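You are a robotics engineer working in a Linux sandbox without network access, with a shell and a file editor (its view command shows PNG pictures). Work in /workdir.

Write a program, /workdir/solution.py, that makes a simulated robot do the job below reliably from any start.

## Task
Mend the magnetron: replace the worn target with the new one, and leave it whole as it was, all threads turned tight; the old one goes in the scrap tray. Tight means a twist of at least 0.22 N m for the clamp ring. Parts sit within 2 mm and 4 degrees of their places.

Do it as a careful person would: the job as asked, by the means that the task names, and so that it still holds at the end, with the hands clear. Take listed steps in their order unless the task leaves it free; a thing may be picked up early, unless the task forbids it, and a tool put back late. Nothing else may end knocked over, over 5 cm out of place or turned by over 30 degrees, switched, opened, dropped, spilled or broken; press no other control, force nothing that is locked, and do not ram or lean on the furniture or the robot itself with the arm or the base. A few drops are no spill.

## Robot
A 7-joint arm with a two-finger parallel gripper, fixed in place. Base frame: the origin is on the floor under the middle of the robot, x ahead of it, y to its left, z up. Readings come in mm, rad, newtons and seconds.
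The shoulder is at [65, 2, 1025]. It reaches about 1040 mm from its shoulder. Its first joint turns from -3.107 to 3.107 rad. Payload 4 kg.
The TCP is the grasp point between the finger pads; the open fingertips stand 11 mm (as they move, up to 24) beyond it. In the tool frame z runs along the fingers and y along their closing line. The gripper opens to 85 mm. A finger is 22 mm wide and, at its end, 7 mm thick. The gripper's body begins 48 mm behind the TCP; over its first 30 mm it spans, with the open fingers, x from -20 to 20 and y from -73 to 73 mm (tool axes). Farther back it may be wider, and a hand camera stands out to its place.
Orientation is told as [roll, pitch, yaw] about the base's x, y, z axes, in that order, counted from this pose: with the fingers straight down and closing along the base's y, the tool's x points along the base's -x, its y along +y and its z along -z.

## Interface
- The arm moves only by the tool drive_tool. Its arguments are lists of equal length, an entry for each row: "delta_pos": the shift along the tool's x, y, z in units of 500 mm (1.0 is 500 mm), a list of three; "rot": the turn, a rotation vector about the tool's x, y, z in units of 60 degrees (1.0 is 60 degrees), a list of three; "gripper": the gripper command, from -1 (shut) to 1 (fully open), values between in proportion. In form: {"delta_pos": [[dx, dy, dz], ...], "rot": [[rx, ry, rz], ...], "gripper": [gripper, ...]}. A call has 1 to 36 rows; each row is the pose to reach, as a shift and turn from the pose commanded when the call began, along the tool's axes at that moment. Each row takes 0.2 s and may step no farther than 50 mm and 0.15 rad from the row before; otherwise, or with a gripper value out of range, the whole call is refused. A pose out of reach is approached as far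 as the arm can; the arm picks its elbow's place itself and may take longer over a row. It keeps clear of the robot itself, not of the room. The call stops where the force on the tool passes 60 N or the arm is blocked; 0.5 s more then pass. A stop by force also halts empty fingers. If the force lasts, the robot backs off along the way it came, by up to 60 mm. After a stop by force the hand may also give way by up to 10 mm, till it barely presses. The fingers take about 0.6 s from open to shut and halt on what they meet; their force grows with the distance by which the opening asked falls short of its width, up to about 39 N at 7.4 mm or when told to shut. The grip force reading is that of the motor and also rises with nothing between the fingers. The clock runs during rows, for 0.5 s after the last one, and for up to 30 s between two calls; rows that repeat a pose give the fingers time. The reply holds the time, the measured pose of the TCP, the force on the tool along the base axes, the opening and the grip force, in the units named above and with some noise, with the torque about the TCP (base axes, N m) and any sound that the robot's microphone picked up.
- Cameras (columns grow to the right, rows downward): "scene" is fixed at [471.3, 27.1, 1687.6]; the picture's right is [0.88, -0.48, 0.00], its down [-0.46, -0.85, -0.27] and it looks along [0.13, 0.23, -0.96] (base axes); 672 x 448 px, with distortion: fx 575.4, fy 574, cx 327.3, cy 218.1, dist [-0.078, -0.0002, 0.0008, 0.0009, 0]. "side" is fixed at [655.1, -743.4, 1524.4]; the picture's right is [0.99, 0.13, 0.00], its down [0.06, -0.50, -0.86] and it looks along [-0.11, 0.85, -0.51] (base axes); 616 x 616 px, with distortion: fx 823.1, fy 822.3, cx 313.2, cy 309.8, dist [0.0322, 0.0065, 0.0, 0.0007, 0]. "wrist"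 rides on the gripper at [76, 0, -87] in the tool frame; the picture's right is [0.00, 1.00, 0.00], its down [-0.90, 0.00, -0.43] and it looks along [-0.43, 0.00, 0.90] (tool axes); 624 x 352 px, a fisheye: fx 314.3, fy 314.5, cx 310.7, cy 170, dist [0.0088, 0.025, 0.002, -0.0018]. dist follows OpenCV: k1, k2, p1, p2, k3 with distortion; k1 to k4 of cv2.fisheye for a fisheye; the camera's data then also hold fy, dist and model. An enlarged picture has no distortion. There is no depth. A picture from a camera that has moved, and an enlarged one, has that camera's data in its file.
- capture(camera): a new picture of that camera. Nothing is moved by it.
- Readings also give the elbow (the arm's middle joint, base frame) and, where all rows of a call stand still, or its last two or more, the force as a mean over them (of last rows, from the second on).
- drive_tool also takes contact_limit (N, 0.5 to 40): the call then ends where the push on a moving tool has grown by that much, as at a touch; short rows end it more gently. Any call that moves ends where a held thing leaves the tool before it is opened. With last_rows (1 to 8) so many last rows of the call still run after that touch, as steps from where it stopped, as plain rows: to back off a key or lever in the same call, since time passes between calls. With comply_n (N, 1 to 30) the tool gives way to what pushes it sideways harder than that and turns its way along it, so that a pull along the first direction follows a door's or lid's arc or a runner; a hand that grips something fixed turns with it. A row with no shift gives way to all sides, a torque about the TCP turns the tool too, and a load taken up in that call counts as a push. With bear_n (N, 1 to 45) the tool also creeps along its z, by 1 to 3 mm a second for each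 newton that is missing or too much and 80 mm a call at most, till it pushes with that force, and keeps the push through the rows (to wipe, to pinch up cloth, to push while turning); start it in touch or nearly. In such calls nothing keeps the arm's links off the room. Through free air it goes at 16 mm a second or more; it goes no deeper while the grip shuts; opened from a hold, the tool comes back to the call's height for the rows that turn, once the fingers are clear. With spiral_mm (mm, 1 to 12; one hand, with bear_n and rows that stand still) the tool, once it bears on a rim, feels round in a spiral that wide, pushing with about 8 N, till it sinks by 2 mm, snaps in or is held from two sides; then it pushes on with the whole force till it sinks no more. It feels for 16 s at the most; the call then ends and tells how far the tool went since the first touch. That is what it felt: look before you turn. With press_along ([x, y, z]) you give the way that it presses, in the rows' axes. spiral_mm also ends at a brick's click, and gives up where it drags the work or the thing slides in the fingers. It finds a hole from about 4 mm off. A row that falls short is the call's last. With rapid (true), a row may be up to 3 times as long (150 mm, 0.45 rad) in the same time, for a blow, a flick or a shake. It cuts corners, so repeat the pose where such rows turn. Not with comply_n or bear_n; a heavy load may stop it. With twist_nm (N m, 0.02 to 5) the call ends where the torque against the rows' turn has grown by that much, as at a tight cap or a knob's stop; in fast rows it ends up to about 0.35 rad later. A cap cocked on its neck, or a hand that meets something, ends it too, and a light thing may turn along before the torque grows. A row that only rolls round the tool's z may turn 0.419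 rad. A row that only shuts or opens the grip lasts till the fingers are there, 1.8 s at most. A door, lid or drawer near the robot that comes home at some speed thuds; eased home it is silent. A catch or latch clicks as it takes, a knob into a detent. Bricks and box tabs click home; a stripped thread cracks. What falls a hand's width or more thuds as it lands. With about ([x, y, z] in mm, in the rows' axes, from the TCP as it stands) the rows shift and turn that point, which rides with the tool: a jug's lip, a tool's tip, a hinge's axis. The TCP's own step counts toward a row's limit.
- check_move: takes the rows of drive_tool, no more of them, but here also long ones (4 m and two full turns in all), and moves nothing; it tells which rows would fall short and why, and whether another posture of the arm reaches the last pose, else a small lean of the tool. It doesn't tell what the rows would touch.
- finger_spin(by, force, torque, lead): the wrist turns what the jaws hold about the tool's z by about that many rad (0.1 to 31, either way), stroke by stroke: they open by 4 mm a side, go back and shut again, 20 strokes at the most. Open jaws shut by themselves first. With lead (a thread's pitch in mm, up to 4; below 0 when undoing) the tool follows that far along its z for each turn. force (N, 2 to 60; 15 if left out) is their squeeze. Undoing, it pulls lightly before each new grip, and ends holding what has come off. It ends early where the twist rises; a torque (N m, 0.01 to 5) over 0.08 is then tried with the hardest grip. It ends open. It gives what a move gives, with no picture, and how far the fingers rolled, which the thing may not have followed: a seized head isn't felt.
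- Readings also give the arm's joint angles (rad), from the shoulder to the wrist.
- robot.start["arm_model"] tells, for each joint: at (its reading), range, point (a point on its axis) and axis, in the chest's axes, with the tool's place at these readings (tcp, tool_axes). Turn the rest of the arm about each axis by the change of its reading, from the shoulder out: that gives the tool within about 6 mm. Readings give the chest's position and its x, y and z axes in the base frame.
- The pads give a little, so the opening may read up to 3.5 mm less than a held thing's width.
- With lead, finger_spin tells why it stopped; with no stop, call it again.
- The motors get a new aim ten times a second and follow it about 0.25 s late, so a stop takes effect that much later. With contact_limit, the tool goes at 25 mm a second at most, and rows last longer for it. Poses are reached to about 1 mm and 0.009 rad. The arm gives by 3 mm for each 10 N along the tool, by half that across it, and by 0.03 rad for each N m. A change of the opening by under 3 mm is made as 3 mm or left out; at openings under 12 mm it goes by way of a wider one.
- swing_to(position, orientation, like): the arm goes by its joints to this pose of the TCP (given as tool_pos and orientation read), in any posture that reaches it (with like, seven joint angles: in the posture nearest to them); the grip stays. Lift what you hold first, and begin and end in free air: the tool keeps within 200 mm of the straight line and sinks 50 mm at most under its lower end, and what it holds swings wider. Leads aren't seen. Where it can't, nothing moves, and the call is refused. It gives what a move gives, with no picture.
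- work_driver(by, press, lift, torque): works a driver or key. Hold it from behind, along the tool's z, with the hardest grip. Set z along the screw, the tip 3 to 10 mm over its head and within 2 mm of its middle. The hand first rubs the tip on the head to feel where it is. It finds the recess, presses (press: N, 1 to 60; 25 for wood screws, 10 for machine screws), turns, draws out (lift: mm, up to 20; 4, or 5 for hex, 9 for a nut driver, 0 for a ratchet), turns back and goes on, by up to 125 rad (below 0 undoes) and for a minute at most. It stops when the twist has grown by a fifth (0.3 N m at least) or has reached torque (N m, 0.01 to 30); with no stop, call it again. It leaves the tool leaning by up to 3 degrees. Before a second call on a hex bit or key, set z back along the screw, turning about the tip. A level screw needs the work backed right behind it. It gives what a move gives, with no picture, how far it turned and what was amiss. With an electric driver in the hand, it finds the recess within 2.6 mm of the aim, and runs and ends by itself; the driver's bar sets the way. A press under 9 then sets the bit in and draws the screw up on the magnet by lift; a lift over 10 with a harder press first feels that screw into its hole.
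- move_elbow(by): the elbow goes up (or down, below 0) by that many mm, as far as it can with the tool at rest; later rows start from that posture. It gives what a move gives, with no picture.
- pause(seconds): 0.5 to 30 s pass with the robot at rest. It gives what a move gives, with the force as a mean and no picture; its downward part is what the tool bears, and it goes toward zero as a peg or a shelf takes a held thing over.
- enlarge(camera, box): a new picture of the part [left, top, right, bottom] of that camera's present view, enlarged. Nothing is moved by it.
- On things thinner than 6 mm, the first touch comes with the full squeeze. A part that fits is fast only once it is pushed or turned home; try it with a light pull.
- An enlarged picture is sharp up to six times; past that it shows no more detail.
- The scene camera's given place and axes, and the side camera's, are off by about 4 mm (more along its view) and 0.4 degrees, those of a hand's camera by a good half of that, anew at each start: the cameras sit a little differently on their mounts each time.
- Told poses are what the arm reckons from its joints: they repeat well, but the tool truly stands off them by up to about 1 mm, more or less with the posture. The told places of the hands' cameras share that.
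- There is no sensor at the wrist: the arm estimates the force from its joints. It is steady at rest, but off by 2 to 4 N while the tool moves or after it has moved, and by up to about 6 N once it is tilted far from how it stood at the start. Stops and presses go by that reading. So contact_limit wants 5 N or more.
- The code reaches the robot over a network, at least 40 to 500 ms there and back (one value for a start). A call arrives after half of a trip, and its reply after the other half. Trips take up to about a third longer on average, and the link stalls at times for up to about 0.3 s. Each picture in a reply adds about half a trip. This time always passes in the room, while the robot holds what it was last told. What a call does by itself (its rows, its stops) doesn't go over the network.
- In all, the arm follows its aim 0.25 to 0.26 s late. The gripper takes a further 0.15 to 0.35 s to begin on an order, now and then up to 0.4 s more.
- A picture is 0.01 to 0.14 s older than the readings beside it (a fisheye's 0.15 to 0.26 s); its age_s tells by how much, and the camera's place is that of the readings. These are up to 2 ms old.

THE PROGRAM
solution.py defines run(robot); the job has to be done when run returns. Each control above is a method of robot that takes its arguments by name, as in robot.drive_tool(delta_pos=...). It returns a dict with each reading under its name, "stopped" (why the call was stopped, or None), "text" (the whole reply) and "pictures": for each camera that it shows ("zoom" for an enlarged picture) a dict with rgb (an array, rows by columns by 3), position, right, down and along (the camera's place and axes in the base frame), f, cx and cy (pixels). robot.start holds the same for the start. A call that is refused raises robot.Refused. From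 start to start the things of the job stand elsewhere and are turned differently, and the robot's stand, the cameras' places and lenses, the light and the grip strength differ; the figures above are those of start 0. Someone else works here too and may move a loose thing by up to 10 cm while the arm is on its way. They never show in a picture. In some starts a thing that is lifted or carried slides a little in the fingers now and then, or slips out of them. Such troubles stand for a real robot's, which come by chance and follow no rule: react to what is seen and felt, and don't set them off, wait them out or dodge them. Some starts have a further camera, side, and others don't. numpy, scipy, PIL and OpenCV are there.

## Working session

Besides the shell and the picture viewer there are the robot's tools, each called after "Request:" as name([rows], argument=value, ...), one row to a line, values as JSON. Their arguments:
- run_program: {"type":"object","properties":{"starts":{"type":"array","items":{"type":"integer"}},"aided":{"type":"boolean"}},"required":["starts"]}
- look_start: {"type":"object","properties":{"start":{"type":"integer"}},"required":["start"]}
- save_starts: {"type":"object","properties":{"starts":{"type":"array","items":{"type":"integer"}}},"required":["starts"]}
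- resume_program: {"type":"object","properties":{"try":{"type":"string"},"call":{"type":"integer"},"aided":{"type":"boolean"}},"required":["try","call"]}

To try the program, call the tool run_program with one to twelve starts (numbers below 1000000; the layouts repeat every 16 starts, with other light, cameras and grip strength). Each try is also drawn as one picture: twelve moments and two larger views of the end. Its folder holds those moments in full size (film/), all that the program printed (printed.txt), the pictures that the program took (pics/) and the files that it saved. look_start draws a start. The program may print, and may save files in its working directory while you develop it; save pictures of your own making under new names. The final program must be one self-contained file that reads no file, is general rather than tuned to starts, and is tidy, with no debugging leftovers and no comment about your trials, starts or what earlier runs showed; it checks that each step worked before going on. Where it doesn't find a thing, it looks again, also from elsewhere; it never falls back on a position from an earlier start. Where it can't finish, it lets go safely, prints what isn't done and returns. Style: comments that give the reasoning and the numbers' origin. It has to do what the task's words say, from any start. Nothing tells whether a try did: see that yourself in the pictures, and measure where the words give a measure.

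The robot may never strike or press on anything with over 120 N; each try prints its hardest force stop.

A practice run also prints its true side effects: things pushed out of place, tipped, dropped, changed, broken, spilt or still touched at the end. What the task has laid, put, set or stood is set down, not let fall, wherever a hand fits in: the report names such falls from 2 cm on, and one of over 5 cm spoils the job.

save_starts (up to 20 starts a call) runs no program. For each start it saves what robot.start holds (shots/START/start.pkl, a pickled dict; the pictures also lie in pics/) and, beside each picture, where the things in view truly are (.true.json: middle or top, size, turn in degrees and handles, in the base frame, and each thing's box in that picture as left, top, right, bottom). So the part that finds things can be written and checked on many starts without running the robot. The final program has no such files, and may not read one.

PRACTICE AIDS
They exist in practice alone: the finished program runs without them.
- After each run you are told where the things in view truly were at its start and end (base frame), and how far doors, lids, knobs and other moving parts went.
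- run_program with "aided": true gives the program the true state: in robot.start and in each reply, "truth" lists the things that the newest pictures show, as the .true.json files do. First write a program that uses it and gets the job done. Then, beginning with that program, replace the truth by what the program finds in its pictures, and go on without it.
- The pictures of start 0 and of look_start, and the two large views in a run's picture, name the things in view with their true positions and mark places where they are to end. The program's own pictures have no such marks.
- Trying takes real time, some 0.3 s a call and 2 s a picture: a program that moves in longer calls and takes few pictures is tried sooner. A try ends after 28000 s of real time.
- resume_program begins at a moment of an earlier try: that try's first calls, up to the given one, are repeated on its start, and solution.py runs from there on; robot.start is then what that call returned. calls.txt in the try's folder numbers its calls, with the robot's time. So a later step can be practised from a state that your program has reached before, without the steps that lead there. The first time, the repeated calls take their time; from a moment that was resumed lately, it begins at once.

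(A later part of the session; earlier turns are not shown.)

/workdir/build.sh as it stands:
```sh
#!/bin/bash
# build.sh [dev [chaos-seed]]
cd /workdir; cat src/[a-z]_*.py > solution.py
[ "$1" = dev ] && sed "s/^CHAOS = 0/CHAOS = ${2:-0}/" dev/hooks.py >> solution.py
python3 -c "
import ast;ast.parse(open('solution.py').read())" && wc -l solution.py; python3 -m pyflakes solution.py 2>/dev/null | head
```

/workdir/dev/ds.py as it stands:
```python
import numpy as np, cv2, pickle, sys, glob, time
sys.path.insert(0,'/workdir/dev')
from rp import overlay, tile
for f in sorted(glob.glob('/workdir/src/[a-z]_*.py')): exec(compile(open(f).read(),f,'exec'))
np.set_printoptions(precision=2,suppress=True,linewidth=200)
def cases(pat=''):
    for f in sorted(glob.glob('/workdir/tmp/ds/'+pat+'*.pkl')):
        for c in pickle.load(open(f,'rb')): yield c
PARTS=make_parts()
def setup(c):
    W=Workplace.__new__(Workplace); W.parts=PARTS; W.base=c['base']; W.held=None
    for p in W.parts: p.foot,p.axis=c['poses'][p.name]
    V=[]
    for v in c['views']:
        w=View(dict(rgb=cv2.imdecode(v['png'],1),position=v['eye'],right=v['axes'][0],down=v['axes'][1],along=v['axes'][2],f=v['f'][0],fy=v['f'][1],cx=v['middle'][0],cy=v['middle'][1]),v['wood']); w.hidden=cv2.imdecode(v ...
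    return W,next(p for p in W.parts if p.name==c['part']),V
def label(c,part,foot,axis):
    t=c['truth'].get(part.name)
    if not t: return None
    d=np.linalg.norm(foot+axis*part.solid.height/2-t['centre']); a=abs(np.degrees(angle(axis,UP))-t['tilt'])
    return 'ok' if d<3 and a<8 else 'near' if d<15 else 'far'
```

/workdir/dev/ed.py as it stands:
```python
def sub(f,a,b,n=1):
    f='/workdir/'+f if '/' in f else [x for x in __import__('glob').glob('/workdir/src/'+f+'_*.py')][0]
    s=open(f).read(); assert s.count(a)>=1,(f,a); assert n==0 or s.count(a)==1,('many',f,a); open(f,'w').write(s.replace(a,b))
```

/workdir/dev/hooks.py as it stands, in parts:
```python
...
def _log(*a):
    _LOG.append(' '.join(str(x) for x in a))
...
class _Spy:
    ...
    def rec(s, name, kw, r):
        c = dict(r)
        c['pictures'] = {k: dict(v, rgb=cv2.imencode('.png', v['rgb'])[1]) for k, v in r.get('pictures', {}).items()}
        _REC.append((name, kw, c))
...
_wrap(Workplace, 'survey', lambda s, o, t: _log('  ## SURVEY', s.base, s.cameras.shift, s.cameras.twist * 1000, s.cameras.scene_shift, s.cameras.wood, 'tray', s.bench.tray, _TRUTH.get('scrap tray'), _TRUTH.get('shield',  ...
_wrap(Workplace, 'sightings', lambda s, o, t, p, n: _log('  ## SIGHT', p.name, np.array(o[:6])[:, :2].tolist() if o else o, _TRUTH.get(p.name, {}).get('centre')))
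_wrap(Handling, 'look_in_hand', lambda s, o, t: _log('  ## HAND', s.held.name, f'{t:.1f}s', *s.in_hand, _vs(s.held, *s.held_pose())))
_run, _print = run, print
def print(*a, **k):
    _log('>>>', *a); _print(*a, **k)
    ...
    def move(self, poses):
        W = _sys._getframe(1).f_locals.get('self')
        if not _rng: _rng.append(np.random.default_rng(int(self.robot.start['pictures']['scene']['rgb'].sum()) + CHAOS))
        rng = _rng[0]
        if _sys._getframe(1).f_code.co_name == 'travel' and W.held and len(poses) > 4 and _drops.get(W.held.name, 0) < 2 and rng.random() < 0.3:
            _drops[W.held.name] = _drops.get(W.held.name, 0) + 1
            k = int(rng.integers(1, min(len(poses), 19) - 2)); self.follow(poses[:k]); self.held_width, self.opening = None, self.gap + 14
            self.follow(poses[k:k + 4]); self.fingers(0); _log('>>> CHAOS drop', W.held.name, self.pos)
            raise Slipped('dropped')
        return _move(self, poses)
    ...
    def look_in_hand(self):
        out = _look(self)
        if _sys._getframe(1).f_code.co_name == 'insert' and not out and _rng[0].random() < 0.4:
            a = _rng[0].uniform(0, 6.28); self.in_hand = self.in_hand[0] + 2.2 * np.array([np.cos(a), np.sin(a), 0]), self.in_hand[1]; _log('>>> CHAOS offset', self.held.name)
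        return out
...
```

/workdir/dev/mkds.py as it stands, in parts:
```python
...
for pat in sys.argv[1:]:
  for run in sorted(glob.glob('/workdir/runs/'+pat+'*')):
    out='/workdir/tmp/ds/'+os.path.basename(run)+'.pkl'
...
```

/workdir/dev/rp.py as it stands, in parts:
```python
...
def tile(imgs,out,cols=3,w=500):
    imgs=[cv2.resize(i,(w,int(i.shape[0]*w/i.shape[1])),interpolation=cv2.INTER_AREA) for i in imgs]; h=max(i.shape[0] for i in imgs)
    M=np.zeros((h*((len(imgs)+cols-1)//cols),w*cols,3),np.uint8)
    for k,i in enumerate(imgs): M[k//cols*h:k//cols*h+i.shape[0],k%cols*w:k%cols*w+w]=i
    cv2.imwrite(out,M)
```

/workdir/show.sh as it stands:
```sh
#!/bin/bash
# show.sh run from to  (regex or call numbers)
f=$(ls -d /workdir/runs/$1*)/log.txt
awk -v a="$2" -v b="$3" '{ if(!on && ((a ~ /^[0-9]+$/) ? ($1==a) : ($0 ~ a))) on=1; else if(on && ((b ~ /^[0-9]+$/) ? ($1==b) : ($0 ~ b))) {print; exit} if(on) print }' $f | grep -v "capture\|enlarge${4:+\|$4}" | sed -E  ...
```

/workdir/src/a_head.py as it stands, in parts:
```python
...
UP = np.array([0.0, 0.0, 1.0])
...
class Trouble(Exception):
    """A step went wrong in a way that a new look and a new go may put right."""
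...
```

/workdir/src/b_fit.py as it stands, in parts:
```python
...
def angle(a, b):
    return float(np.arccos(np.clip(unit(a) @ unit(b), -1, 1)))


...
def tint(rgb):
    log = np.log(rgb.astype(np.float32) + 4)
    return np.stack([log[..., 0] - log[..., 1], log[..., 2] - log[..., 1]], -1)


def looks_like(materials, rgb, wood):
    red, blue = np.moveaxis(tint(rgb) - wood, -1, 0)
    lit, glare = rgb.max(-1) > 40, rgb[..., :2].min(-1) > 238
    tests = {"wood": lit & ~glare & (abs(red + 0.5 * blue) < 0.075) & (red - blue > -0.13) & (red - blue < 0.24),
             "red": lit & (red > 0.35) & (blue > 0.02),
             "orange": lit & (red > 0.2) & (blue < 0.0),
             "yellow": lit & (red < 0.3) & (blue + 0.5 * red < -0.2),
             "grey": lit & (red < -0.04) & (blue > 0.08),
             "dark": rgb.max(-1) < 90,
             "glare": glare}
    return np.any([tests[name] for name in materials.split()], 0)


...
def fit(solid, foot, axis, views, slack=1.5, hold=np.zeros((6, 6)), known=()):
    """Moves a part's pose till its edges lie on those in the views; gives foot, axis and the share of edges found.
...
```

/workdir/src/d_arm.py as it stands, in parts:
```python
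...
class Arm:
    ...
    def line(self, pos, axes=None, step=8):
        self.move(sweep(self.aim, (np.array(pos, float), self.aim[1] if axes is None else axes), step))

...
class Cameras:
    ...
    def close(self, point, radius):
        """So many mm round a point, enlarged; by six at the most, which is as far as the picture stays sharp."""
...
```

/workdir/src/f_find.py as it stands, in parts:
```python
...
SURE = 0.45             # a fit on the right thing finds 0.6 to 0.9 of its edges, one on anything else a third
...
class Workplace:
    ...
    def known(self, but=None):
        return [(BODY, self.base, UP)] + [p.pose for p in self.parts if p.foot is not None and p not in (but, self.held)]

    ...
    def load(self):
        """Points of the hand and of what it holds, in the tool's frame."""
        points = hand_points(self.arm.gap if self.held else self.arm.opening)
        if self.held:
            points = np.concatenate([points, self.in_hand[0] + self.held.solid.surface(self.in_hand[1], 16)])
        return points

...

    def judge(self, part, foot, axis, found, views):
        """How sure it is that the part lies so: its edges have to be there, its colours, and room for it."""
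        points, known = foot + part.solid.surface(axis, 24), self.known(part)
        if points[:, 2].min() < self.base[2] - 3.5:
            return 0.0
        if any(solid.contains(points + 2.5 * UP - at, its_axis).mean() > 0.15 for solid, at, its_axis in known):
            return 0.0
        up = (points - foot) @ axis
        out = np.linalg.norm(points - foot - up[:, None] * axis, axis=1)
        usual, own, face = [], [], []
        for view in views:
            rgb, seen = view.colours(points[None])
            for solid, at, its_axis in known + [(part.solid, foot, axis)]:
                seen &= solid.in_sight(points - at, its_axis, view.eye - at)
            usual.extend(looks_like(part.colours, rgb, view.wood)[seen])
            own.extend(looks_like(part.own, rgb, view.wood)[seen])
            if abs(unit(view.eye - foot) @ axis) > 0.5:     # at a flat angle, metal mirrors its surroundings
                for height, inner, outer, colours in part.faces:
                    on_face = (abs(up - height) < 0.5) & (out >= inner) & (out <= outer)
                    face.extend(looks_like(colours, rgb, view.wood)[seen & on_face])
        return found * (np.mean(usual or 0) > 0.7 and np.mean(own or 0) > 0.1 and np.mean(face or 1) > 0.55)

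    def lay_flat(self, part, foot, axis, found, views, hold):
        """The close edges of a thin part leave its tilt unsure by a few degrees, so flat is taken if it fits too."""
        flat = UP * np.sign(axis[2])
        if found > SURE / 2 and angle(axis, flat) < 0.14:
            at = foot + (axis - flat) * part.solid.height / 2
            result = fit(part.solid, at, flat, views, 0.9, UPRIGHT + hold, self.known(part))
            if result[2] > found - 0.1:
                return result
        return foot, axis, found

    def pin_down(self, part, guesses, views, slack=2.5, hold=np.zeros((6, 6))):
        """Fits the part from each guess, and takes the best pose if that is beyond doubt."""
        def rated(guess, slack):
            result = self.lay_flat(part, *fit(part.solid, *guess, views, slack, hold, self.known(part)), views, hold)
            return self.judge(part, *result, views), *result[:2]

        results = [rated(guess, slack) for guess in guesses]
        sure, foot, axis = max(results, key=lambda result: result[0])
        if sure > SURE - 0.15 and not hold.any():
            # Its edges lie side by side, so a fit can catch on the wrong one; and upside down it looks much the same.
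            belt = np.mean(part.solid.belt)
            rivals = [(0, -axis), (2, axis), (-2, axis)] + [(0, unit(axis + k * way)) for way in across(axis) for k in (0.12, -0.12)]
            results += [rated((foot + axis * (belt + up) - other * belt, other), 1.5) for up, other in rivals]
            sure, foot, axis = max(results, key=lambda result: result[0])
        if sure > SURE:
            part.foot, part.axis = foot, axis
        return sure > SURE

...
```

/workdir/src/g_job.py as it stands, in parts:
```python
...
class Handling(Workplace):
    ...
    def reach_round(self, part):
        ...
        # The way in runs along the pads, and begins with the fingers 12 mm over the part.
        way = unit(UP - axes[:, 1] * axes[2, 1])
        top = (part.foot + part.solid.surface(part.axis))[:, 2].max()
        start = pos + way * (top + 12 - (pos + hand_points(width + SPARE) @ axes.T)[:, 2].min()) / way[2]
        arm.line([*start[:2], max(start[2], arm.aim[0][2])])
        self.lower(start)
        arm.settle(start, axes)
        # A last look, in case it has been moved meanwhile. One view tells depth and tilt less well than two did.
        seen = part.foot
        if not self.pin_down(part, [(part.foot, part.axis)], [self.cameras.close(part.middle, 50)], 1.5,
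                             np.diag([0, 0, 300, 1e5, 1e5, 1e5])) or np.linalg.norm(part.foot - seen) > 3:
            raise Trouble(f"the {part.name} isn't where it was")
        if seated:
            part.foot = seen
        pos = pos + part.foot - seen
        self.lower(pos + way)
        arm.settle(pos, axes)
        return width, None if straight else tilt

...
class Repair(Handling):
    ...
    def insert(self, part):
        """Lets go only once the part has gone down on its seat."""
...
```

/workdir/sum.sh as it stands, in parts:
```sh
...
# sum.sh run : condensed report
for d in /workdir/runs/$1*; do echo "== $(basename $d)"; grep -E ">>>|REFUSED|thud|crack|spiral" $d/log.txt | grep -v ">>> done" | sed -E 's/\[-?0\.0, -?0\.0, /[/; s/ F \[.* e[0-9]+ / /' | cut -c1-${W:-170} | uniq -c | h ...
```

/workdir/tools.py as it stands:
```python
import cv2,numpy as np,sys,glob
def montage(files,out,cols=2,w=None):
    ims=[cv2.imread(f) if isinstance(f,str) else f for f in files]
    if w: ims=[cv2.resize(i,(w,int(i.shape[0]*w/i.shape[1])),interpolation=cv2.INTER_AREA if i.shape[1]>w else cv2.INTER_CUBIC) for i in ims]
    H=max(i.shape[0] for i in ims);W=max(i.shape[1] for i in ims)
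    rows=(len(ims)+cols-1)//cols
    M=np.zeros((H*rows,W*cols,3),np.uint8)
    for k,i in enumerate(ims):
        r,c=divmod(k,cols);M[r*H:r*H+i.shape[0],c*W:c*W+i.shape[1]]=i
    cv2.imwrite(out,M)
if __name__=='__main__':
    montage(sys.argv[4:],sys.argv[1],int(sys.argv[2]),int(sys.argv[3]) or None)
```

```bash
cd /workdir && python3 dev/st.py 022; for s in 12 13; do grep -E "CHAOS|PIN|SIGHT|spiral|>>> [^d]" runs/022_start$s/log.txt | grep -A3 -E "CHAOS|isn't" | cut -c1-150 | head -70; echo; done
```

```text
022_start12 | SIGHT N | C C C | S S [>>> CHAOS drop s] [dropped] S S [>>> CHAOS drop s] [dropped] S S S | R R | W W W | N n79x [the new target i] N N [>>> CHAOS drop n] [dropped] N N N | R R [>>> CHAOS offset] R [>>> the ring hol] R | S S S S | C C [>>> CHAOS drop d] [dropped] c0 c22 c35 SIGHT C c76x [the dust cover i] C c59x [the dust cover i] C c64x [the dust cover i] C c52x [the dust cover i] C C [>>> CHAOS drop d] [dropped] c2 c18 c39 SIGHT C C C C | W |
022_start13 | SIGHT N | C C C | S S [>>> CHAOS drop s] [dropped] S S [>>> CHAOS drop s] [dropped] S S S | R R | W W W | N N [>>> CHAOS drop n] [dropped] n0 n25 n21 SIGHT N N N | R R [>>> CHAOS offset] R [>>> the ring hol] R | S S S S | c7 C C C [>>> CHAOS offset] C C | W |
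{'N': [0.66, 0.68, 0.76], 'C': [0.67, 0.69, 0.78], 'S': [0.63, 0.64, 0.72], 'R': [0.61, 0.66, 0.7], 'W': [0.86, 0.86, 0.89]}
>>> CHAOS drop shield [453.  339.1 875.6]
>>> take the shield off: dropped
  ## PIN shield True 1.2s [452.33 339.5  781.31] err [ 0.33  0.5  -0.19] tilt 0.0 true 0
  ## PIN shield True 0.1s [452.18 339.86 781.31] err [ 0.18  0.86 -0.19] tilt 0.0 true 0
>>> CHAOS drop shield [453.2 339.6 875.5]
>>> take the shield off: dropped
  ## PIN shield True 1.1s [452.51 339.33 780.76] err [ 0.51  0.33 -0.74] tilt 0.0 true 0
  ## PIN shield True 0.1s [452.47 339.12 780.77] err [ 0.47  0.12 -0.73] tilt 0.0 true 0
--
>>> fit the new target: the new target isn't where it was
  ## PIN new target True 0.4s [468.15 419.45 741.56] err [ 0.98 -0.45 -0.02] tilt 23.5 true 23
  ## PIN new target True 0.0s [467.73 419.63 741.56] err [ 0.56 -0.27 -0.02] tilt 23.5 true 23
>>> CHAOS drop new target [475.9 426.4 820.7]
>>> fit the new target: dropped
  ## PIN new target True 0.4s [477.14 419.94 741.68] err [ 0.18 -1.    0.52] tilt 12.3 true 12
  ## PIN new target True 0.0s [477.59 420.71 741.67] err [ 0.63 -0.23  0.51] tilt 12.3 true 12
--
>>> CHAOS offset clamp ring
  ## PIN clamp ring True 1.0s [452.72 339.12 807.05] err [ 0.72 -0.88  0.45] tilt 0.0 true 0
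>>> the ring holds 0.51 N m after 3.1 turns
  ## PIN clamp ring True 1.0s [452.68 339.16 803.53] err [ 0.68 -0.84 -0.07] tilt 0.0 true 0
--
>>> CHAOS drop dust cover [439.1 327.8 885.4]
>>> press the dust cover on: dropped
  ## PIN dust cover False 0.0s truth [379.0, 276.0, 752.0] 180
  ## PIN dust cover False 2.3s truth [379.0, 276.0, 752.0] 180
--
>>> press the dust cover on: the dust cover isn't where it was
  ## PIN dust cover True 1.0s [379.59 275.8  765.18] err [ 0.59 -0.2   1.18] tilt 180.0 true 180
  ## PIN dust cover False 0.1s truth [379.0, 276.0, 752.0] 180
>>> press the dust cover on: the dust cover isn't where it was
  ## PIN dust cover True 1.0s [379.55 275.62 765.25] err [ 0.55 -0.38  1.25] tilt 180.0 true 180
  ## PIN dust cover False 0.1s truth [379.0, 276.0, 752.0] 180
>>> press the dust cover on: the dust cover isn't where it was
  ## PIN dust cover True 1.1s [379.14 275.62 765.5 ] err [ 0.14 -0.38  1.5 ] tilt 180.0 true 180
  ## PIN dust cover False 0.1s truth [379.0, 276.0, 752.0] 180
>>> press the dust cover on: the dust cover isn't where it was
  ## PIN dust cover True 1.1s [379.52 275.7  764.3 ] err [ 0.52 -0.3   0.3 ] tilt 180.0 true 180
  ## PIN dust cover True 0.1s [379.7  276.65 764.31] err [0.7  0.65 0.31] tilt 180.0 true 180
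>>> CHAOS drop dust cover [371.2 280.7 841.1]
>>> press the dust cover on: dropped
  ## PIN dust cover False 0.1s truth [302.0, 343.0, 752.0] 0
  ## PIN dust cover False 0.5s truth [302.0, 343.0, 752.0] 0

>>> CHAOS drop shield [487.6 303.5 888.6]
>>> take the shield off: dropped
  ## PIN shield True 1.1s [488.19 303.18 780.72] err [ 0.19 -0.82 -0.78] tilt 0.0 true 0
  ## PIN shield True 0.1s [488.3  303.12 780.74] err [ 0.3  -0.88 -0.76] tilt 0.0 true 0
>>> CHAOS drop shield [487.6 303.8 882. ]
>>> take the shield off: dropped
  ## PIN shield True 1.1s [488.22 303.3  780.54] err [ 0.22 -0.7  -0.96] tilt 0.0 true 0
  ## PIN shield True 0.1s [487.86 303.55 780.58] err [-0.14 -0.45 -0.92] tilt 0.0 true 0
--
>>> CHAOS drop new target [445.4 412.7 861.7]
>>> fit the new target: dropped
  ## PIN new target False 0.1s truth [396.0, 310.0, 748.0] 19
  ## PIN new target False 0.4s truth [396.0, 310.0, 748.0] 19
--
>>> CHAOS offset clamp ring
  ## PIN clamp ring True 1.2s [488.06 303.39 805.92] err [ 0.06 -0.61 -0.68] tilt 0.0 true 0
>>> the ring holds 0.48 N m after 3.0 turns
  ## PIN clamp ring True 1.0s [488.25 303.28 803.45] err [ 0.25 -0.72 -0.15] tilt 0.0 true 0
--
>>> CHAOS offset dust cover
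  ## PIN dust cover True 0.8s [487.62 303.57 830.49] err [ 0.62 -0.43 -0.51] tilt 0.0 true 0
  ## PIN dust cover True 0.8s [488.2  303.28 829.31] err [ 0.2  -0.72 -0.69] tilt 0.0 true 0
  ## PIN worn target True 0.9s [659.72 232.98 743.71] err [ 0.72 -1.02 -0.29] tilt 0.0 true 0
```

```bash
cd /workdir && grep -n -B3 "isn't where" runs/022_start12/log.txt | cut -c1-170 | grep -v "^--" | head -24; grep "SURVEY" runs/022_start12/log.txt | cut -c1-200
```

```text
443-300 enlarge wrist pick>reach_round>close
444-     fit new target found 0.79 sure 0.00 [467.57 419.86 741.15] [0.25 0.25 0.94]
445-  ## PIN new target False 0.0s truth [469.0, 422.0, 748.0] 23
446:>>> fit the new target: the new target isn't where it was
936-595 enlarge wrist pick>reach_round>close
937-     fit dust cover found 0.76 sure 0.00 [379.61 276.78 764.73] [ 0.  0. -1.]
938-  ## PIN dust cover False 0.1s truth [379.0, 276.0, 752.0] 180
939:>>> press the dust cover on: the dust cover isn't where it was
963-610 enlarge wrist pick>reach_round>close
964-     fit dust cover found 0.59 sure 0.00 [379.98 274.08 765.14] [ 0.  0. -1.]
965-  ## PIN dust cover False 0.1s truth [379.0, 276.0, 752.0] 180
966:>>> press the dust cover on: the dust cover isn't where it was
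990-625 enlarge wrist pick>reach_round>close
991-     fit dust cover found 0.64 sure 0.00 [378.47 277.79 765.2 ] [ 0.  0. -1.]
992-  ## PIN dust cover False 0.1s truth [379.0, 276.0, 752.0] 180
993:>>> press the dust cover on: the dust cover isn't where it was
1020-643 enlarge wrist pick>reach_round>close
1021-     fit dust cover found 0.52 sure 0.00 [380.89 273.85 765.47] [ 0.  0. -1.]
1022-  ## PIN dust cover False 0.1s truth [379.0, 276.0, 752.0] 180
1023:>>> press the dust cover on: the dust cover isn't where it was
  ## SURVEY [452.84 339.43 740.06] [-2.47  0.01  5.17] [ 1.52 -0.95  0.42] [ 6.48  5.34 -0.  ] {'wrist': array([ 0.25, -0.39], dtype=float32), 'scene': array([ 0.2 , -0.35], dtype=float32)} tray (arra
```

```bash
cd /workdir && python3 - <<'EOF'
import sys; sys.path.insert(0,'dev')
from rp import *
import pickle
R=pickle.load(open('runs/022_start12/rec.pkl','rb'))
def p(i): return cv2.imdecode(list(R[i][2]['pictures'].values())[0]['rgb'],1)[:,:,::-1].copy()
tile([p(i) for i in (300,595,610,625,643)],'tmp/o.png',5,330)
EOF
W=150 ./show.sh 022_start12 644 680 "hover\|fit "
```

```text
644 recover>line 7 [385.3, 267.0, 853.2] [-0.0, -0.96, 2.19] F [1.4, -0.4, -4.0] Tz 0.18 g 63.1 j-0.5 e1302
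  ## PIN dust cover True 1.1s [379.52 275.7  764.3 ] err [ 0.52 -0.3   0.3 ] tilt 180.0 true 180
653 pick>reach_round>travel 8 [370.7, 279.7, 820.2] [0.0, -0.87, -0.44] F [0.1, 3.6, -2.9] Tz -0.31 g 85.1 j0.3 e1320
654 pick>reach_round>fingers 1 [370.7, 279.5, 820.0] [0.0, -0.87, -0.44] F [0.3, 3.4, -2.5] Tz -0.3 g 63.1 j0.3 e1320
655 pick>reach_round>line 2 [370.8, 279.5, 820.0] [0.0, -0.87, -0.44] F [0.3, 3.5, -2.6] Tz -0.31 g 63.1 j0.3 e1320
656 reach_round>lower>feel 4 10 [371.0, 279.8, 801.5] [0.0, -0.87, -0.44] F [1.0, 1.7, -2.2] Tz 0.0 g 63.1 j0.3 e1305
657 reach_round>settle>line 2 [371.0, 279.5, 801.3] [0.0, -0.87, -0.44] F [0.8, 1.5, -2.1] Tz 0.02 g 63.1 j0.3 e1305
  ## PIN dust cover True 0.1s [379.7  276.65 764.31] err [0.7  0.65 0.31] tilt 180.0 true 180
659 reach_round>lower>feel 5 10 [370.9, 280.6, 777.3] [0.0, -0.87, -0.44] F [1.1, 2.8, -3.2] Tz -0.35 g 63.1 j0.2 e1285
660 reach_round>settle>line 2 [370.8, 280.5, 776.3] [0.0, -0.87, -0.44] F [1.2, 3.4, -3.3] Tz -0.43 g 63.1 j0.2 e1284
661 take_hold>grip>fingers 1 [370.8, 280.6, 776.4] [0.0, -0.87, -0.44] F [0.8, 3.7, -3.3] Tz -0.45 g 49.0 j0.2 e1284
662 pick>pull_out>strain 5 [371.1, 280.9, 790.6] [0.0, -0.87, -0.44] F [1.2, 2.7, -3.8] Tz -0.39 g 49.0 j0.3 e1296
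  ## HAND dust cover 0.1s [ 3.18  0.6  14.97] [0.76 0.01 0.65] err [0.05 0.6  0.53] tilt 179.3 true 180
664 set_down>carry>travel 5 [370.5, 280.8, 821.8] [-0.0, -0.87, -0.43] F [0.2, 2.1, -3.0] Tz -0.24 g 49.0 j0.4 e1320
665 set_down>carry>travel 3 [371.0, 280.6, 840.8] [-0.0, -0.87, -0.43] F [-0.6, 3.9, -3.4] Tz -0.43 g 63.1 j0.4 e1334
666 carry>travel>fingers 1 [371.2, 280.7, 841.1] [-0.0, -0.87, -0.43] F [-0.7, 3.9, -3.6] Tz -0.44 g 0.0 j0.4 e1334
>>> CHAOS drop dust cover [371.2 280.7 841.1]
>>> press the dust cover on: dropped
667 recover>fingers 1 [371.2, 280.7, 841.1] [-0.0, -0.87, -0.43] F [-0.9, 3.9, -3.6] Tz -0.44 g 32.7 j0.4 e1334
668 recover pause [371.2, 280.7, 841.1] [-0.0, -0.87, -0.43] F [-0.5, 3.9, -3.7] Tz -0.45 g 32.7 j0.4 e1334
669 recover>line 7 [371.3, 280.9, 881.0] [-0.0, -0.87, -0.43] F [0.6, 2.3, -3.1] Tz -0.34 g 32.7 j0.5 e1360
  ## PIN dust cover False 0.1s truth [302.0, 343.0, 752.0] 0
  ## PIN dust cover False 0.5s truth [302.0, 343.0, 752.0] 0
  ## PIN dust cover False 0.6s truth [302.0, 343.0, 752.0] 0
680 sightings>stand_back>swing swing_to [354.6, -55.4, 1089.5] [-1.76] F [1.2, 3.7, -2.6] Tz 0.02 g 85.1 j1.6 e1445
```

View /workdir/tmp/o.png

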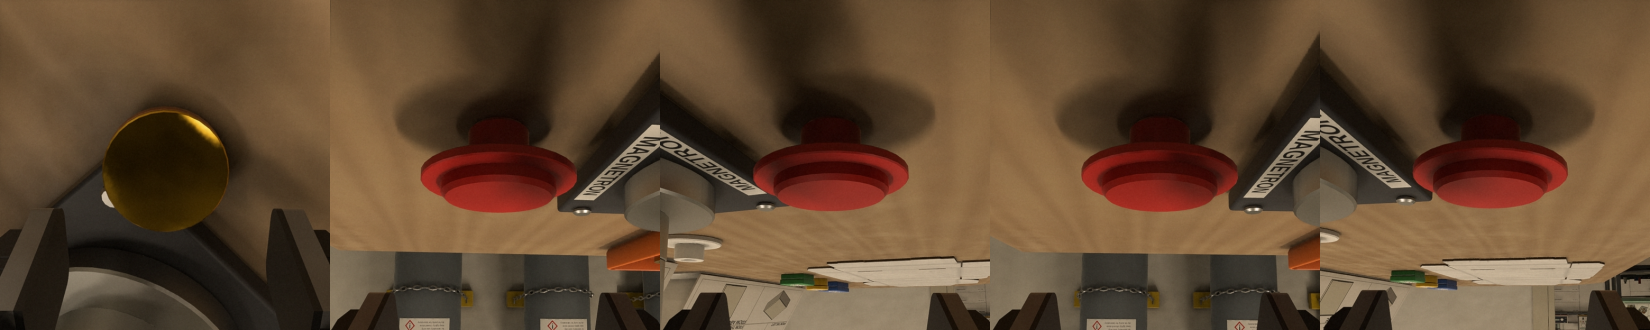

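```bash
cd /workdir && python3 - <<'EOF'
import sys; sys.path.insert(0,'dev')
from ds import *
R=pickle.load(open('runs/022_start12/rec.pkl','rb'))
def p(i): return cv2.imdecode(list(R[i][2]['pictures'].values())[0]['rgb'],1)
wood=np.array([.25,-.39])
for i,pts in ((300,[(165,170),(130,160),(190,140),(165,210)]),(595,[(168,195),(168,170),(168,150),(168,130),(110,170),(320,205)])):
    im=cv2.blur(p(i),(5,5)); k=im.shape[1]/330
    for x,y in pts:
        c=im[int(y*k),int(x*k)]; print(i,(x,y),c,tint(c)-wood)
EOF
```

```text
300 (165, 170) [31 19  1] [ 0.17 -1.14]
300 (130, 160) [27 16  1] [ 0.19 -1.  ]
300 (190, 140) [37 23  1] [ 0.17 -1.3 ]
300 (165, 210) [47 31  1] [ 0.13 -1.56]
595 (168, 195) [144  41  31] [0.94 0.14]
595 (168, 170) [66 10  5] [ 1.36 -0.05]
595 (168, 150) [63 13  6] [ 1.12 -0.14]
595 (168, 130) [42  8  3] [ 1.09 -0.15]
595 (110, 170) [153  37  27] [1.09 0.11]
595 (320, 205) [87 78 61] [-0.15  0.16]
```

```bash
cd /workdir && cat > tmp/ed3.py <<'EOF'
import sys; sys.path.insert(0,'dev')
from ed import sub
sub('b','''    lit, glare = rgb.max(-1) > 40, rgb[..., :2].min(-1) > 238
''','''    # A strong colour shows in dimmer light than a pale one.
    dim, lit, glare = rgb.max(-1) > 22, rgb.max(-1) > 40, rgb[..., :2].min(-1) > 238
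''')
sub('b','''"red": lit & (red > 0.35) & (blue > 0.02),
             "orange": lit & (red > 0.2) & (blue < 0.0),
             "yellow": lit & (red < 0.3) & (blue + 0.5 * red < -0.2),''','''"red": dim & (red > 0.35) & (blue > np.minimum(0.02, 0.45 - 0.6 * red)),
             "orange": lit & (red > 0.2) & (blue < 0.0),
             "yellow": (lit | dim & (blue < -0.6)) & (red < 0.3) & (blue + 0.5 * red < -0.2),''')
sub('g','''        seen = part.foot
        if not self.pin_down(part, [(part.foot, part.axis)], [self.cameras.close(part.middle, 50)], 1.5,
                             np.diag([0, 0, 300, 1e5, 1e5, 1e5])) or np.linalg.norm(part.foot - seen) > 3:
            raise Trouble(f"the {part.name} isn't where it was")
        if seated:
            part.foot = seen
        pos = pos + part.foot - seen
''','''        foot, _, found = fit(*part.pose, [self.cameras.close(part.middle, 50)], 1.5,
                             np.diag([0, 0, 300, 1e5, 1e5, 1e5]), self.known(part))
        if found < SURE - 0.05 or np.linalg.norm(foot - part.foot) > 3:
            raise Trouble(f"the {part.name} isn't where it was")
        if not seated:
            pos, part.foot = pos + foot - part.foot, foot
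''')
sub('f','''found, views, hold):''','''found, views):''')
sub('f','UPRIGHT + hold, self.known(part))','UPRIGHT, self.known(part))')
sub('f','def pin_down(self, part, guesses, views, slack=2.5, hold=np.zeros((6, 6))):','def pin_down(self, part, guesses, views):')
sub('f','*fit(part.solid, *guess, views, slack, hold, self.known(part)), views, hold)','*fit(part.solid, *guess, views, slack, known=self.known(part)), views)')
sub('f','results = [rated(guess, slack) for guess in guesses]','results = [rated(guess, 2.5) for guess in guesses]')
sub('f','if sure > SURE - 0.15 and not hold.any():','if sure > SURE - 0.15:')
s=open('dev/hooks.py').read()
s=s.replace("and len(poses) > 4 and _drops.get(W.held.name, 0) < 2 and rng.random() < 0.3:","and len(poses) > 4 and W.in_hand[1][2] < -0.8 and _drops.get(W.held.name, 0) < 3 and rng.random() < (0.55 if np.linalg.norm((poses[-1][0] - self.pos)[:2]) > 30 else 0.05):")
s=s.replace("_run, _print = run, print","""_rr = Handling.reach_round
def reach_round(self, part):
    out = _rr(self, part); _log('  ## GRIP', part.name, out, 'lean', round(np.degrees(angle(self.arm.axes[:, 2], -UP)))); return out
Handling.reach_round = reach_round
_run, _print = run, print""")
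s=s.replace("_rng[0].random() < 0.4:","_rng[0].random() < 0.3:").replace("+ 2.2 * np.array","+ 3.0 * np.array")
open('dev/hooks.py','w').write(s)
EOF
python3 tmp/ed3.py && ./build.sh dev 2
cat > dev/dr.py <<'EOF'
"""dr.py run: drops and their outcome"""
import sys,glob,re
for run in sys.argv[1:]:
  for d in sorted(glob.glob('/workdir/runs/'+run+'*')):
    print('==',d.split('/')[-1]); line=None; n=0
    def flush():
        if line: print(line[:260])
    for l in open(d+'/log.txt'):
        m=re.match(r'(\d+) ',l)
        if m: n=m[1]
        if 'CHAOS drop' in l or 'slipped' in l: flush(); line=f"{n} "+(l[15:].split('[')[0] if 'CHAOS' in l else 'SLIP '+l[4:24])+':'; continue
        if 'spiral' in l or 'insert>bear' in l and 'strain' not in l: print('    ',l[:260].strip())
        if line is None:
            if l.startswith('>>>') and not re.match('>>> (done|the ring holds)',l): print(n,l.strip()[:150])
            continue
        m=re.match(r'\s+## PIN (.*?) True.*?err \[(.*?)\] tilt ([\d.]+) true (\d+)',l)
        if m: line+=f" ({float(m[3]):.0f}/{m[4]}"+(' ERR' if max(abs(float(x)) for x in m[2].split())>2.8 else '')+')'
        elif '## PIN' in l: line+='.'
        if '## SIGHT' in l: line+=' S'
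        m=re.match(r'\s+## GRIP .*\((.*), (.*)\) lean (\d+)',l)
        if m: t=re.sub(r'np.float64|[()]','',m[2]); line+=f" G{m[3]}"+('' if t=='None' else f"t{float(t)*57.3:.0f}")
        if l.startswith('>>> done'): line+=' DONE'; flush(); line=None
        elif l.startswith('>>>') and 'dropped' not in l: line+=' ['+l.split(':')[-1].strip()[:28]+f' @{n}]'
    flush()
EOF
```

```text
1699 solution.py
```

Request:
run_program(starts=[8,9,11], aided=true)

```text
start 8: the program ran to its end; ended at 2021 s after 1034 calls; force stops 0; side effects: none; picture: runs/023_start8/film.png
truly, at the start (base frame, mm): new target middle [516.0, 489.0, 747.0], turned 167.0 degrees; shield middle [559.0, 375.0, 808.0], turned -45.0 degrees; dust cover middle [559.0, 375.0, 842.0], turned -45.0 degrees; scrap tray top [728.0, 304.0, 744.0], turned -45.0 degrees; white specimen carton left front ear middle [148.0, 559.0, 741.0], turned to -0.0 degrees (shut 90.0, open 0.0); white specimen carton inner wall middle [259.0, 596.0, 741.0], turned to 0.0 degrees (shut 90.0, open 0.0); white specimen carton wall top middle [240.0, 615.0, 741.0], turned to 0.0 degrees (shut 90.0, open 0.0); white specimen carton front wall middle [221.0, 635.0, 741.0], turned to -0.0 degrees (shut 90.0, open 0.0)
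truly, at the end (base frame, mm): new target middle [558.0, 375.0, 817.0], turned 159.0 degrees; clamp ring middle [480.0, 466.0, 764.0], turned 105.0 degrees; shield middle [620.0, 264.0, 767.0], turned -45.0 degrees; dust cover middle [470.0, 290.0, 752.0], turned -45.0 degrees; worn target middle [728.0, 304.0, 751.0], turned 63.0 degrees; scrap tray top [728.0, 304.0, 744.0], turned -45.0 degrees; white specimen carton left front ear middle [148.0, 559.0, 741.0], turned to -0.0 degrees (shut 90.0, open 0.0)
truly, parts that move: white specimen carton left front ear turns from 90 (shut) to 0 (open) degrees: -0 at the start, -0 to -0 on the way, -0 at the end; white specimen carton inner wall turns from 90 (shut) to 0 (open) degrees: 0 at the start, 0 to 0 on the way, 0 at the end; white specimen carton wall top turns from 90 (shut) to 0 (open) degrees: 0 at the start, 0 to 0 on the way, 0 at the end; white specimen carton front wall turns from 90 (shut) to 0 (open) degrees: -0 at the start, -0 to -0 on the way, -0 at the end; white specimen carton right front ear turns from 90 (shut) to 0 (open) degrees: -0 at the start, -0 to -0 on the way, -0 at the end; white specimen carton right side turns from 90 (shut) to 0 (open) degrees: -0 at the start, -0 to -0 on the way, -0 at the end; white specimen carton left side turns from 90 (shut) to 0 (open) degrees: -0 at the start, -0 to -0 on the way, -0 at the end
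find the worn target
done: put the worn target in the scrap tray
fit the new target: the new target isn't where it was
done: fit the new target
screw the clamp ring tight: dropped
screw the clamp ring tight: it slipped out of the fingers
screw the clamp ring tight: the arm finds no way there
screw the clamp ring tight: the arm finds no way there
screw the clamp ring tight: the arm finds no way there
screw the clamp ring tight: the arm finds no way there
screw the clamp ring tight: the arm finds no way there
screw the clamp ring tight: the arm finds no way there
screw the clamp ring tight: the arm finds no way there
screw the clamp ring tight: the arm finds no way there
screw the clamp ring tight: the arm finds no way there
I can't screw the clamp ring tight. Not done: screw the clamp ring tight; press the shield on; press the dust cover on; see that the worn target is still in the tray

start 9: the program ran to its end; ended at 2104 s after 973 calls; force stops 0; side effects: head shield on the floor; picture: runs/023_start9/film.png
truly, at the start (base frame, mm): new target middle [378.0, 561.0, 747.0], turned -87.0 degrees; shield middle [488.0, 375.0, 808.0], turned -45.0 degrees; dust cover middle [488.0, 375.0, 842.0], turned -45.0 degrees; scrap tray top [658.0, 304.0, 744.0], turned -45.0 degrees; white specimen carton left front ear middle [77.0, 559.0, 741.0], turned to -0.0 degrees (shut 90.0, open 0.0); white specimen carton inner wall middle [189.0, 596.0, 741.0], turned to 0.0 degrees (shut 90.0, open 0.0); white specimen carton wall top middle [170.0, 615.0, 741.0], turned to 0.0 degrees (shut 90.0, open 0.0); white specimen carton front wall middle [150.0, 635.0, 741.0], turned to -0.0 degrees (shut 90.0, open 0.0); white specimen carton left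 side middle [1.0, 635.0, 741.0], turned to -0.0 degrees (shut 90.0, open 0.0)
truly, at the end (base frame, mm): new target middle [378.0, 561.0, 747.0], turned -87.0 degrees; clamp ring middle [488.0, 375.0, 815.0], turned -45.0 degrees; shield middle [1863.0, 620.0, 29.0], turned 14.0 degrees; dust cover middle [402.0, 287.0, 752.0], turned -11.0 degrees; worn target middle [488.0, 375.0, 817.0], turned -45.0 degrees; scrap tray top [658.0, 304.0, 744.0], turned -45.0 degrees; white specimen carton left front ear middle [77.0, 559.0, 741.0], turned to -0.0 degrees (shut 90.0, open 0.0)
truly, parts that move: white specimen carton left front ear turns from 90 (shut) to 0 (open) degrees: -0 at the start, -0 to -0 on the way, -0 at the end; white specimen carton inner wall turns from 90 (shut) to 0 (open) degrees: 0 at the start, 0 to 0 on the way, 0 at the end; white specimen carton wall top turns from 90 (shut) to 0 (open) degrees: 0 at the start, 0 to 0 on the way, 0 at the end; white specimen carton front wall turns from 90 (shut) to 0 (open) degrees: -0 at the start, -0 to -0 on the way, -0 at the end; white specimen carton left side turns from 90 (shut) to 0 (open) degrees: -0 at the start, -0 to -0 on the way, -0 at the end; white specimen carton right front ear turns from 90 (shut) to 0 (open) degrees: -0 at the start, -0 to -0 on the way, -0 at the end; white specimen carton right side turns from 90 (shut) to 0 (open) degrees: -0 at the start, -0 to -0 on the way, -0 at the end
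ne: find the magnetron
done: find the new target
take the dust cover off: dropped
done: take the dust cover off
take the shield off: dropped
take the shield off: I can't find the shield
take the shield off: I can't find the shield
take the shield off: I can't find the shield
take the shield off: I can't find the shield
take the shield off: I can't find the shield
take the shield off: I can't find the shield
take the shield off: I can't find the shield
take the shield off: I can't find the shield
take the shield off: I can't find the shield
take the shield off: I can't find the shield
take the shield off: I can't find the shield
I can't take the shield off. Not done: take the shield off; unscrew the clamp ring; put the worn target in the scrap tray; fit the new target; screw the clamp ring tight; press the shield on; press the dust cover on; see that the worn target is still in the tray

start 11: the program ran to its end; ended at 1835 s after 904 calls; force stops 0; side effects: head shield on the floor; picture: runs/023_start11/film.png
truly, at the start (base frame, mm): new target middle [344.0, 492.0, 747.0], turned 0.0 degrees; shield middle [417.0, 375.0, 808.0], turned -45.0 degrees; dust cover middle [417.0, 375.0, 842.0], turned -45.0 degrees; scrap tray top [587.0, 304.0, 744.0], turned -45.0 degrees; scrap tray middle [587.0, 304.0, 750.0], turned -45.0 degrees
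truly, at the end (base frame, mm): new target middle [417.0, 375.0, 817.0], turned -25.0 degrees; clamp ring middle [417.0, 375.0, 815.0], turned -124.0 degrees; shield middle [-300.0, -2149.0, 28.0], turned 68.0 degrees; dust cover middle [509.0, 455.0, 752.0], turned -30.0 degrees; worn target middle [586.0, 306.0, 751.0], turned -90.0 degrees; scrap tray top [587.0, 304.0, 744.0], turned -45.0 degrees
truly, parts that move: white specimen carton inner wall turns from 90 (shut) to 0 (open) degrees: 0 at the start, 0 to 0 on the way, 0 at the end; white specimen carton wall top turns from 90 (shut) to 0 (open) degrees: 0 at the start, 0 to 0 on the way, 0 at the end; white specimen carton right front ear turns from 90 (shut) to 0 (open) degrees: -0 at the start, -0 to -0 on the way, -0 at the end; white specimen carton front wall turns from 90 (shut) to 0 (open) degrees: -0 at the start, -0 to -0 on the way, -0 at the end; white specimen carton left front ear turns from 90 (shut) to 0 (open) degrees: -0 at the start, -0 to -0 on the way, -0 at the end; white specimen carton right side turns from 90 (shut) to 0 (open) degrees: -0 at the start, -0 to -0 on the way, -0 at the end; white specimen carton left side turns from 90 (shut) to 0 (open) degrees: -0 at the start, -0 to -0 on the way, -0 at the end
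done: find the magnetron
done: find the new target
done: take the dust cover off
done: take the shield off
done: unscrew the clamp ring
done: put the worn target in the scrap tray
done: fit the new target
screw the clamp ring tight: dropped
screw the clamp ring tight: I can't find the clamp ring
screw the clamp ring tight: the arm finds no way there
the ring holds 0.50 N m after 3.0 turns
done: screw the clamp ring tight
press the shield on: dropped
press the shield on: dropped
press the shield on: dropped
press the shield on: the shield isn't where it was
press the shield on: the shield isn't where it was
press the shield on: the shield isn't where it was
press the shield on: the shield isn't where it was
press the shield on: the shield isn't where it was
I can't press the shield on. Not done: press the shield on; press the dust cover on; see that the worn target is still in the tray
```

```bash
cd /workdir && python3 dev/dr.py 023
```

```text
== 023_start11
261 >>> CHAOS offset new target
     265 t485 refit>insert>bear 10 8 3 [416.8, 375.4, 841.2] [-0.01, 0.0, -1.57] F [1.2, -1.8, -0.2] Tz 0.17 g 38.0 j3 -0.2 j7 0.7 e1343 the tool went since the first touch: [-1.4, -3.0, -6.0] stopped in row 10: it sank and bears again, or is held from two sides; t
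     443 t876 refit>insert>bear 10 8 3 [417.3, 374.7, 832.7] [0.0, 0.0, -1.05] F [1.0, -3.8, -0.7] Tz -0.07 g 46.9 j3 -0.1 j7 1.2 e1343 the tool went since the first touch: [-2.0, -1.1, -9.2] stopped in row 10: it sank and bears again, or is held from two sides; th
300 clamp ring :... S.............. [I can't find the clamp ring @369] S. (90/90) G33t-5 [the arm finds no way there @404] (0/0) G0 [>>> CHAOS offset clamp ring @438] (0/0) [>>> the ring holds 0.50 N m  @509] (0/0) DONE
548 shield :... S. (180/0 ERR) G30t-90 (90/90) G30t0 (0/0) G0
667 shield :.. (82/152 ERR).. (86/152 ERR)... S. (180/152 ERR) G30t-90 (90/90) G30t0 (0/0) G0
789 shield :... S. (84/89 ERR).. (96/89 ERR) (98/89 ERR) [the shield isn't where it wa @836] (98/89 ERR) [the shield isn't where it wa @851] (99/89 ERR) [the shield isn't where it wa @869] (99/89 ERR) [the shield isn't where it wa @884] (99/89 ERR) [the shield
== 023_start8
229 worn target :... S. (180/180) G0t180... S.............. [I can't find the worn target @352] S.............. [I can't find the worn target @412] S.............. [I can't find the worn target @471] S.............. [I can't find the worn target @531] S.......
862 >>> fit the new target: the new target isn't where it was
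941 clamp ring :... S. (180/180) G30t-90
985 SLIP screw the clamp ring: (180/180) G30t-90 [the arm finds no way there @1023] [the arm finds no way there @1024] [the arm finds no way there @1025] [the arm finds no way there @1026] [the arm finds no way there @1027] [the arm finds no way there @1028] [
== 023_start9
75 dust cover :. (0/0) (0/0) G0 (0/0) DONE
147 shield :... S... (83/90 ERR).... (85/90 ERR)......... [I can't find the shield @225]... S..... (84/90 ERR).. (95/90 ERR)......... [I can't find the shield @303]... S... (84/90 ERR)........... [I can't find the shield @372].. (85/90 ERR)... S... (82/90 ERR)
```

```bash
cd /workdir && grep -n -B1 -E "PIN shield True.*tilt [89]" runs/023_start9/log.txt | grep PIN | head -4 | cut -c1-170; W=160 ./show.sh 023_start9 143 152 ; grep -E "^[0-9]+ enlarge|PIN shield" runs/023_start9/log.txt | grep -B2 "True.*tilt [89]" | head -8 | cut -c1-100; echo; W=160 ./show.sh 023_start11 785 792;  grep -E "^[0-9]+ enlarge|PIN shield" runs/023_start11/log.txt | grep -B2 "True.*ERR\|True.*true \(152\|89\)" | cut -c1-140 | head -24
```

```text
338:  ## PIN shield True 2.6s [486.26 371.34 816.49] err [-1357.07  -229.75   790.94] tilt 82.8 true 90
445:  ## PIN shield True 2.9s [441.7  343.78 783.61] err [-1440.62  -295.63   757.11] tilt 84.8 true 90
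764:  ## PIN shield True 2.7s [518.56 422.72 784.14] err [-1325.1   -177.96   758.07] tilt 83.9 true 90
792:  ## PIN shield True 1.1s [489.27 386.19 788.86] err [-1354.46  -214.31   757.66] tilt 94.6 true 90
  ## HAND shield 0.1s [ 0.17  0.09 46.32] [ 0.  0. -1.] err [ 0.37  0.36 -0.52] tilt 0.1 true 0
144 set_down>carry>travel 8 [488.0, 376.0, 888.2] [2.62] F [-0.6, 1.0, -2.7] Tz -0.22 g 56.7 j-1.1 e1330
145 set_down>carry>travel 1 [475.5, 386.1, 888.2] [2.66] F [0.3, 0.8, -2.7] Tz -0.06 g 56.7 j-1.1 e1332
146 set_down>carry>travel 4 [420.8, 432.7, 887.6] [0.0, 0.01, 2.81] F [-2.0, 0.2, -0.3] Tz 0.08 g 71.3 j-1.1 e1335
147 carry>travel>fingers 1 [420.6, 432.8, 887.8] [2.81] F [-2.2, 0.2, -0.3] Tz 0.05 g 0.0 j-1.1 e1335
>>> CHAOS drop shield [420.6 432.8 887.8]
>>> take the shield off: dropped
148 recover>fingers 1 [420.6, 432.8, 887.8] [2.81] F [-2.2, 0.3, -0.3] Tz 0.05 g 70.7 j-1.1 e1335 heard: thud
149 recover pause [420.6, 432.8, 887.7] [2.81] F [-2.2, 0.3, -0.2] Tz 0.05 g 70.7 j-1.1 e1335
150 recover>line 2 [421.2, 433.4, 895.2] [0.0, 0.01, 2.81] F [-0.9, 0.6, -0.3] Tz -0.09 g 70.7 j-1.1 e1337
151 examine>hover>fingers 1 [421.1, 433.4, 895.1] [2.81] F [-0.9, 0.6, -0.3] Tz -0.09 g 85.3 j-1.1 e1337
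152 examine>hover>travel 4 [421.1, 433.1, 894.6] [2.44] F [-0.1, 0.6, -0.7] Tz -0.09 g 85.3 j-1.4 e1335
181 enlarge wrist locate>examine>close
  ## PIN shield False 2.4s truth [1863.0, 620.0, 29.0] 90
  ## PIN shield True 2.6s [486.26 371.34 816.49] err [-1357.07  -229.75   790.94] tilt 82.8 true 90
--
195 enlarge wrist locate>examine>close
  ## PIN shield False 2.4s truth [1863.0, 620.0, 29.0] 90
  ## PIN shield True 2.9s [441.7  343.78 783.61] err [-1440.62  -295.63   757.11] tilt 84.8 true 90
--

  ## HAND shield 0.1s [-0.6   0.62 47.3 ] [ 0.02 -0.   -1.  ] err [0.44 0.07 0.59] tilt 0.8 true 0
786 insert>carry>travel 14 [329.3, 290.1, 889.7] [-1.03] F [0.5, -3.2, -3.0] Tz -0.31 g 56.8 j1.0 e1403
787 insert>carry>travel 4 [379.3, 338.6, 890.0] [0.0, 0.01, -1.34] F [-0.2, -1.7, -3.6] Tz 0.03 g 56.8 j0.8 e1380
788 insert>carry>travel 3 [416.3, 375.7, 889.5] [-0.01, 0.02, -1.57] F [0.5, -1.3, -0.9] Tz -0.01 g 71.3 j0.6 e1358
789 carry>travel>fingers 1 [416.1, 375.2, 889.7] [-0.0, 0.02, -1.57] F [0.6, -1.1, -0.7] Tz 0.0 g 0.0 j0.6 e1358
>>> CHAOS drop shield [416.1 375.2 889.7]
>>> press the shield on: dropped
790 recover>fingers 1 [416.1, 375.2, 889.7] [-0.0, 0.02, -1.57] F [0.6, -1.2, -0.7] Tz 0.0 g 70.0 j0.6 e1358 heard: thud, thud, thud
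791 recover pause [416.1, 375.2, 889.7] [-0.0, 0.02, -1.57] F [0.6, -1.1, -0.8] Tz 0.0 g 70.0 j0.6 e1358
792 recover>line 2 [416.3, 375.6, 895.4] [-0.0, 0.02, -1.57] F [0.5, -0.6, -1.5] Tz -0.13 g 70.0 j0.6 e1360
  ## PIN shield False 0.1s truth [317.0, 275.0, 778.0] 152
  ## PIN shield False 2.1s truth [317.0, 275.0, 778.0] 152
  ## PIN shield True 2.6s [380.87 335.58 780.61] err [44.42 41.52  6.47] tilt 81.9 true 152
--
  ## PIN shield False 0.1s truth [317.0, 275.0, 778.0] 152
  ## PIN shield False 0.5s truth [317.0, 275.0, 778.0] 152
  ## PIN shield True 1.2s [372.74 330.23 794.05] err [75.21 74.53 18.23] tilt 85.5 true 152
--
707 enlarge wrist locate>examine>close
  ## PIN shield False 0.6s truth [317.0, 275.0, 778.0] 152
  ## PIN shield True 1.5s [302.72 262.33 794.37] err [-14.28 -12.67 -11.13] tilt 180.0 true 152
--
815 enlarge wrist locate>examine>close
  ## PIN shield False 2.6s truth [-300.0, -2149.0, 28.0] 89
  ## PIN shield True 2.9s [483.19 388.8  780.07] err [ 802.42 2557.23  755.13] tilt 83.6 true 89
--
  ## PIN shield False 0.1s truth [-300.0, -2149.0, 28.0] 89
  ## PIN shield False 0.7s truth [-300.0, -2149.0, 28.0] 89
  ## PIN shield True 1.3s [469.24 413.94 793.31] err [ 788.51 2582.31  762.18] tilt 96.5 true 89
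825 enlarge wrist examine>examine>close
829 enlarge wrist examine>examine>close
  ## PIN shield True 0.7s [469.49 415.3  792.19] err [ 788.74 2583.59  760.52] tilt 97.7 true 89
--
840 enlarge wrist locate>examine>close
```

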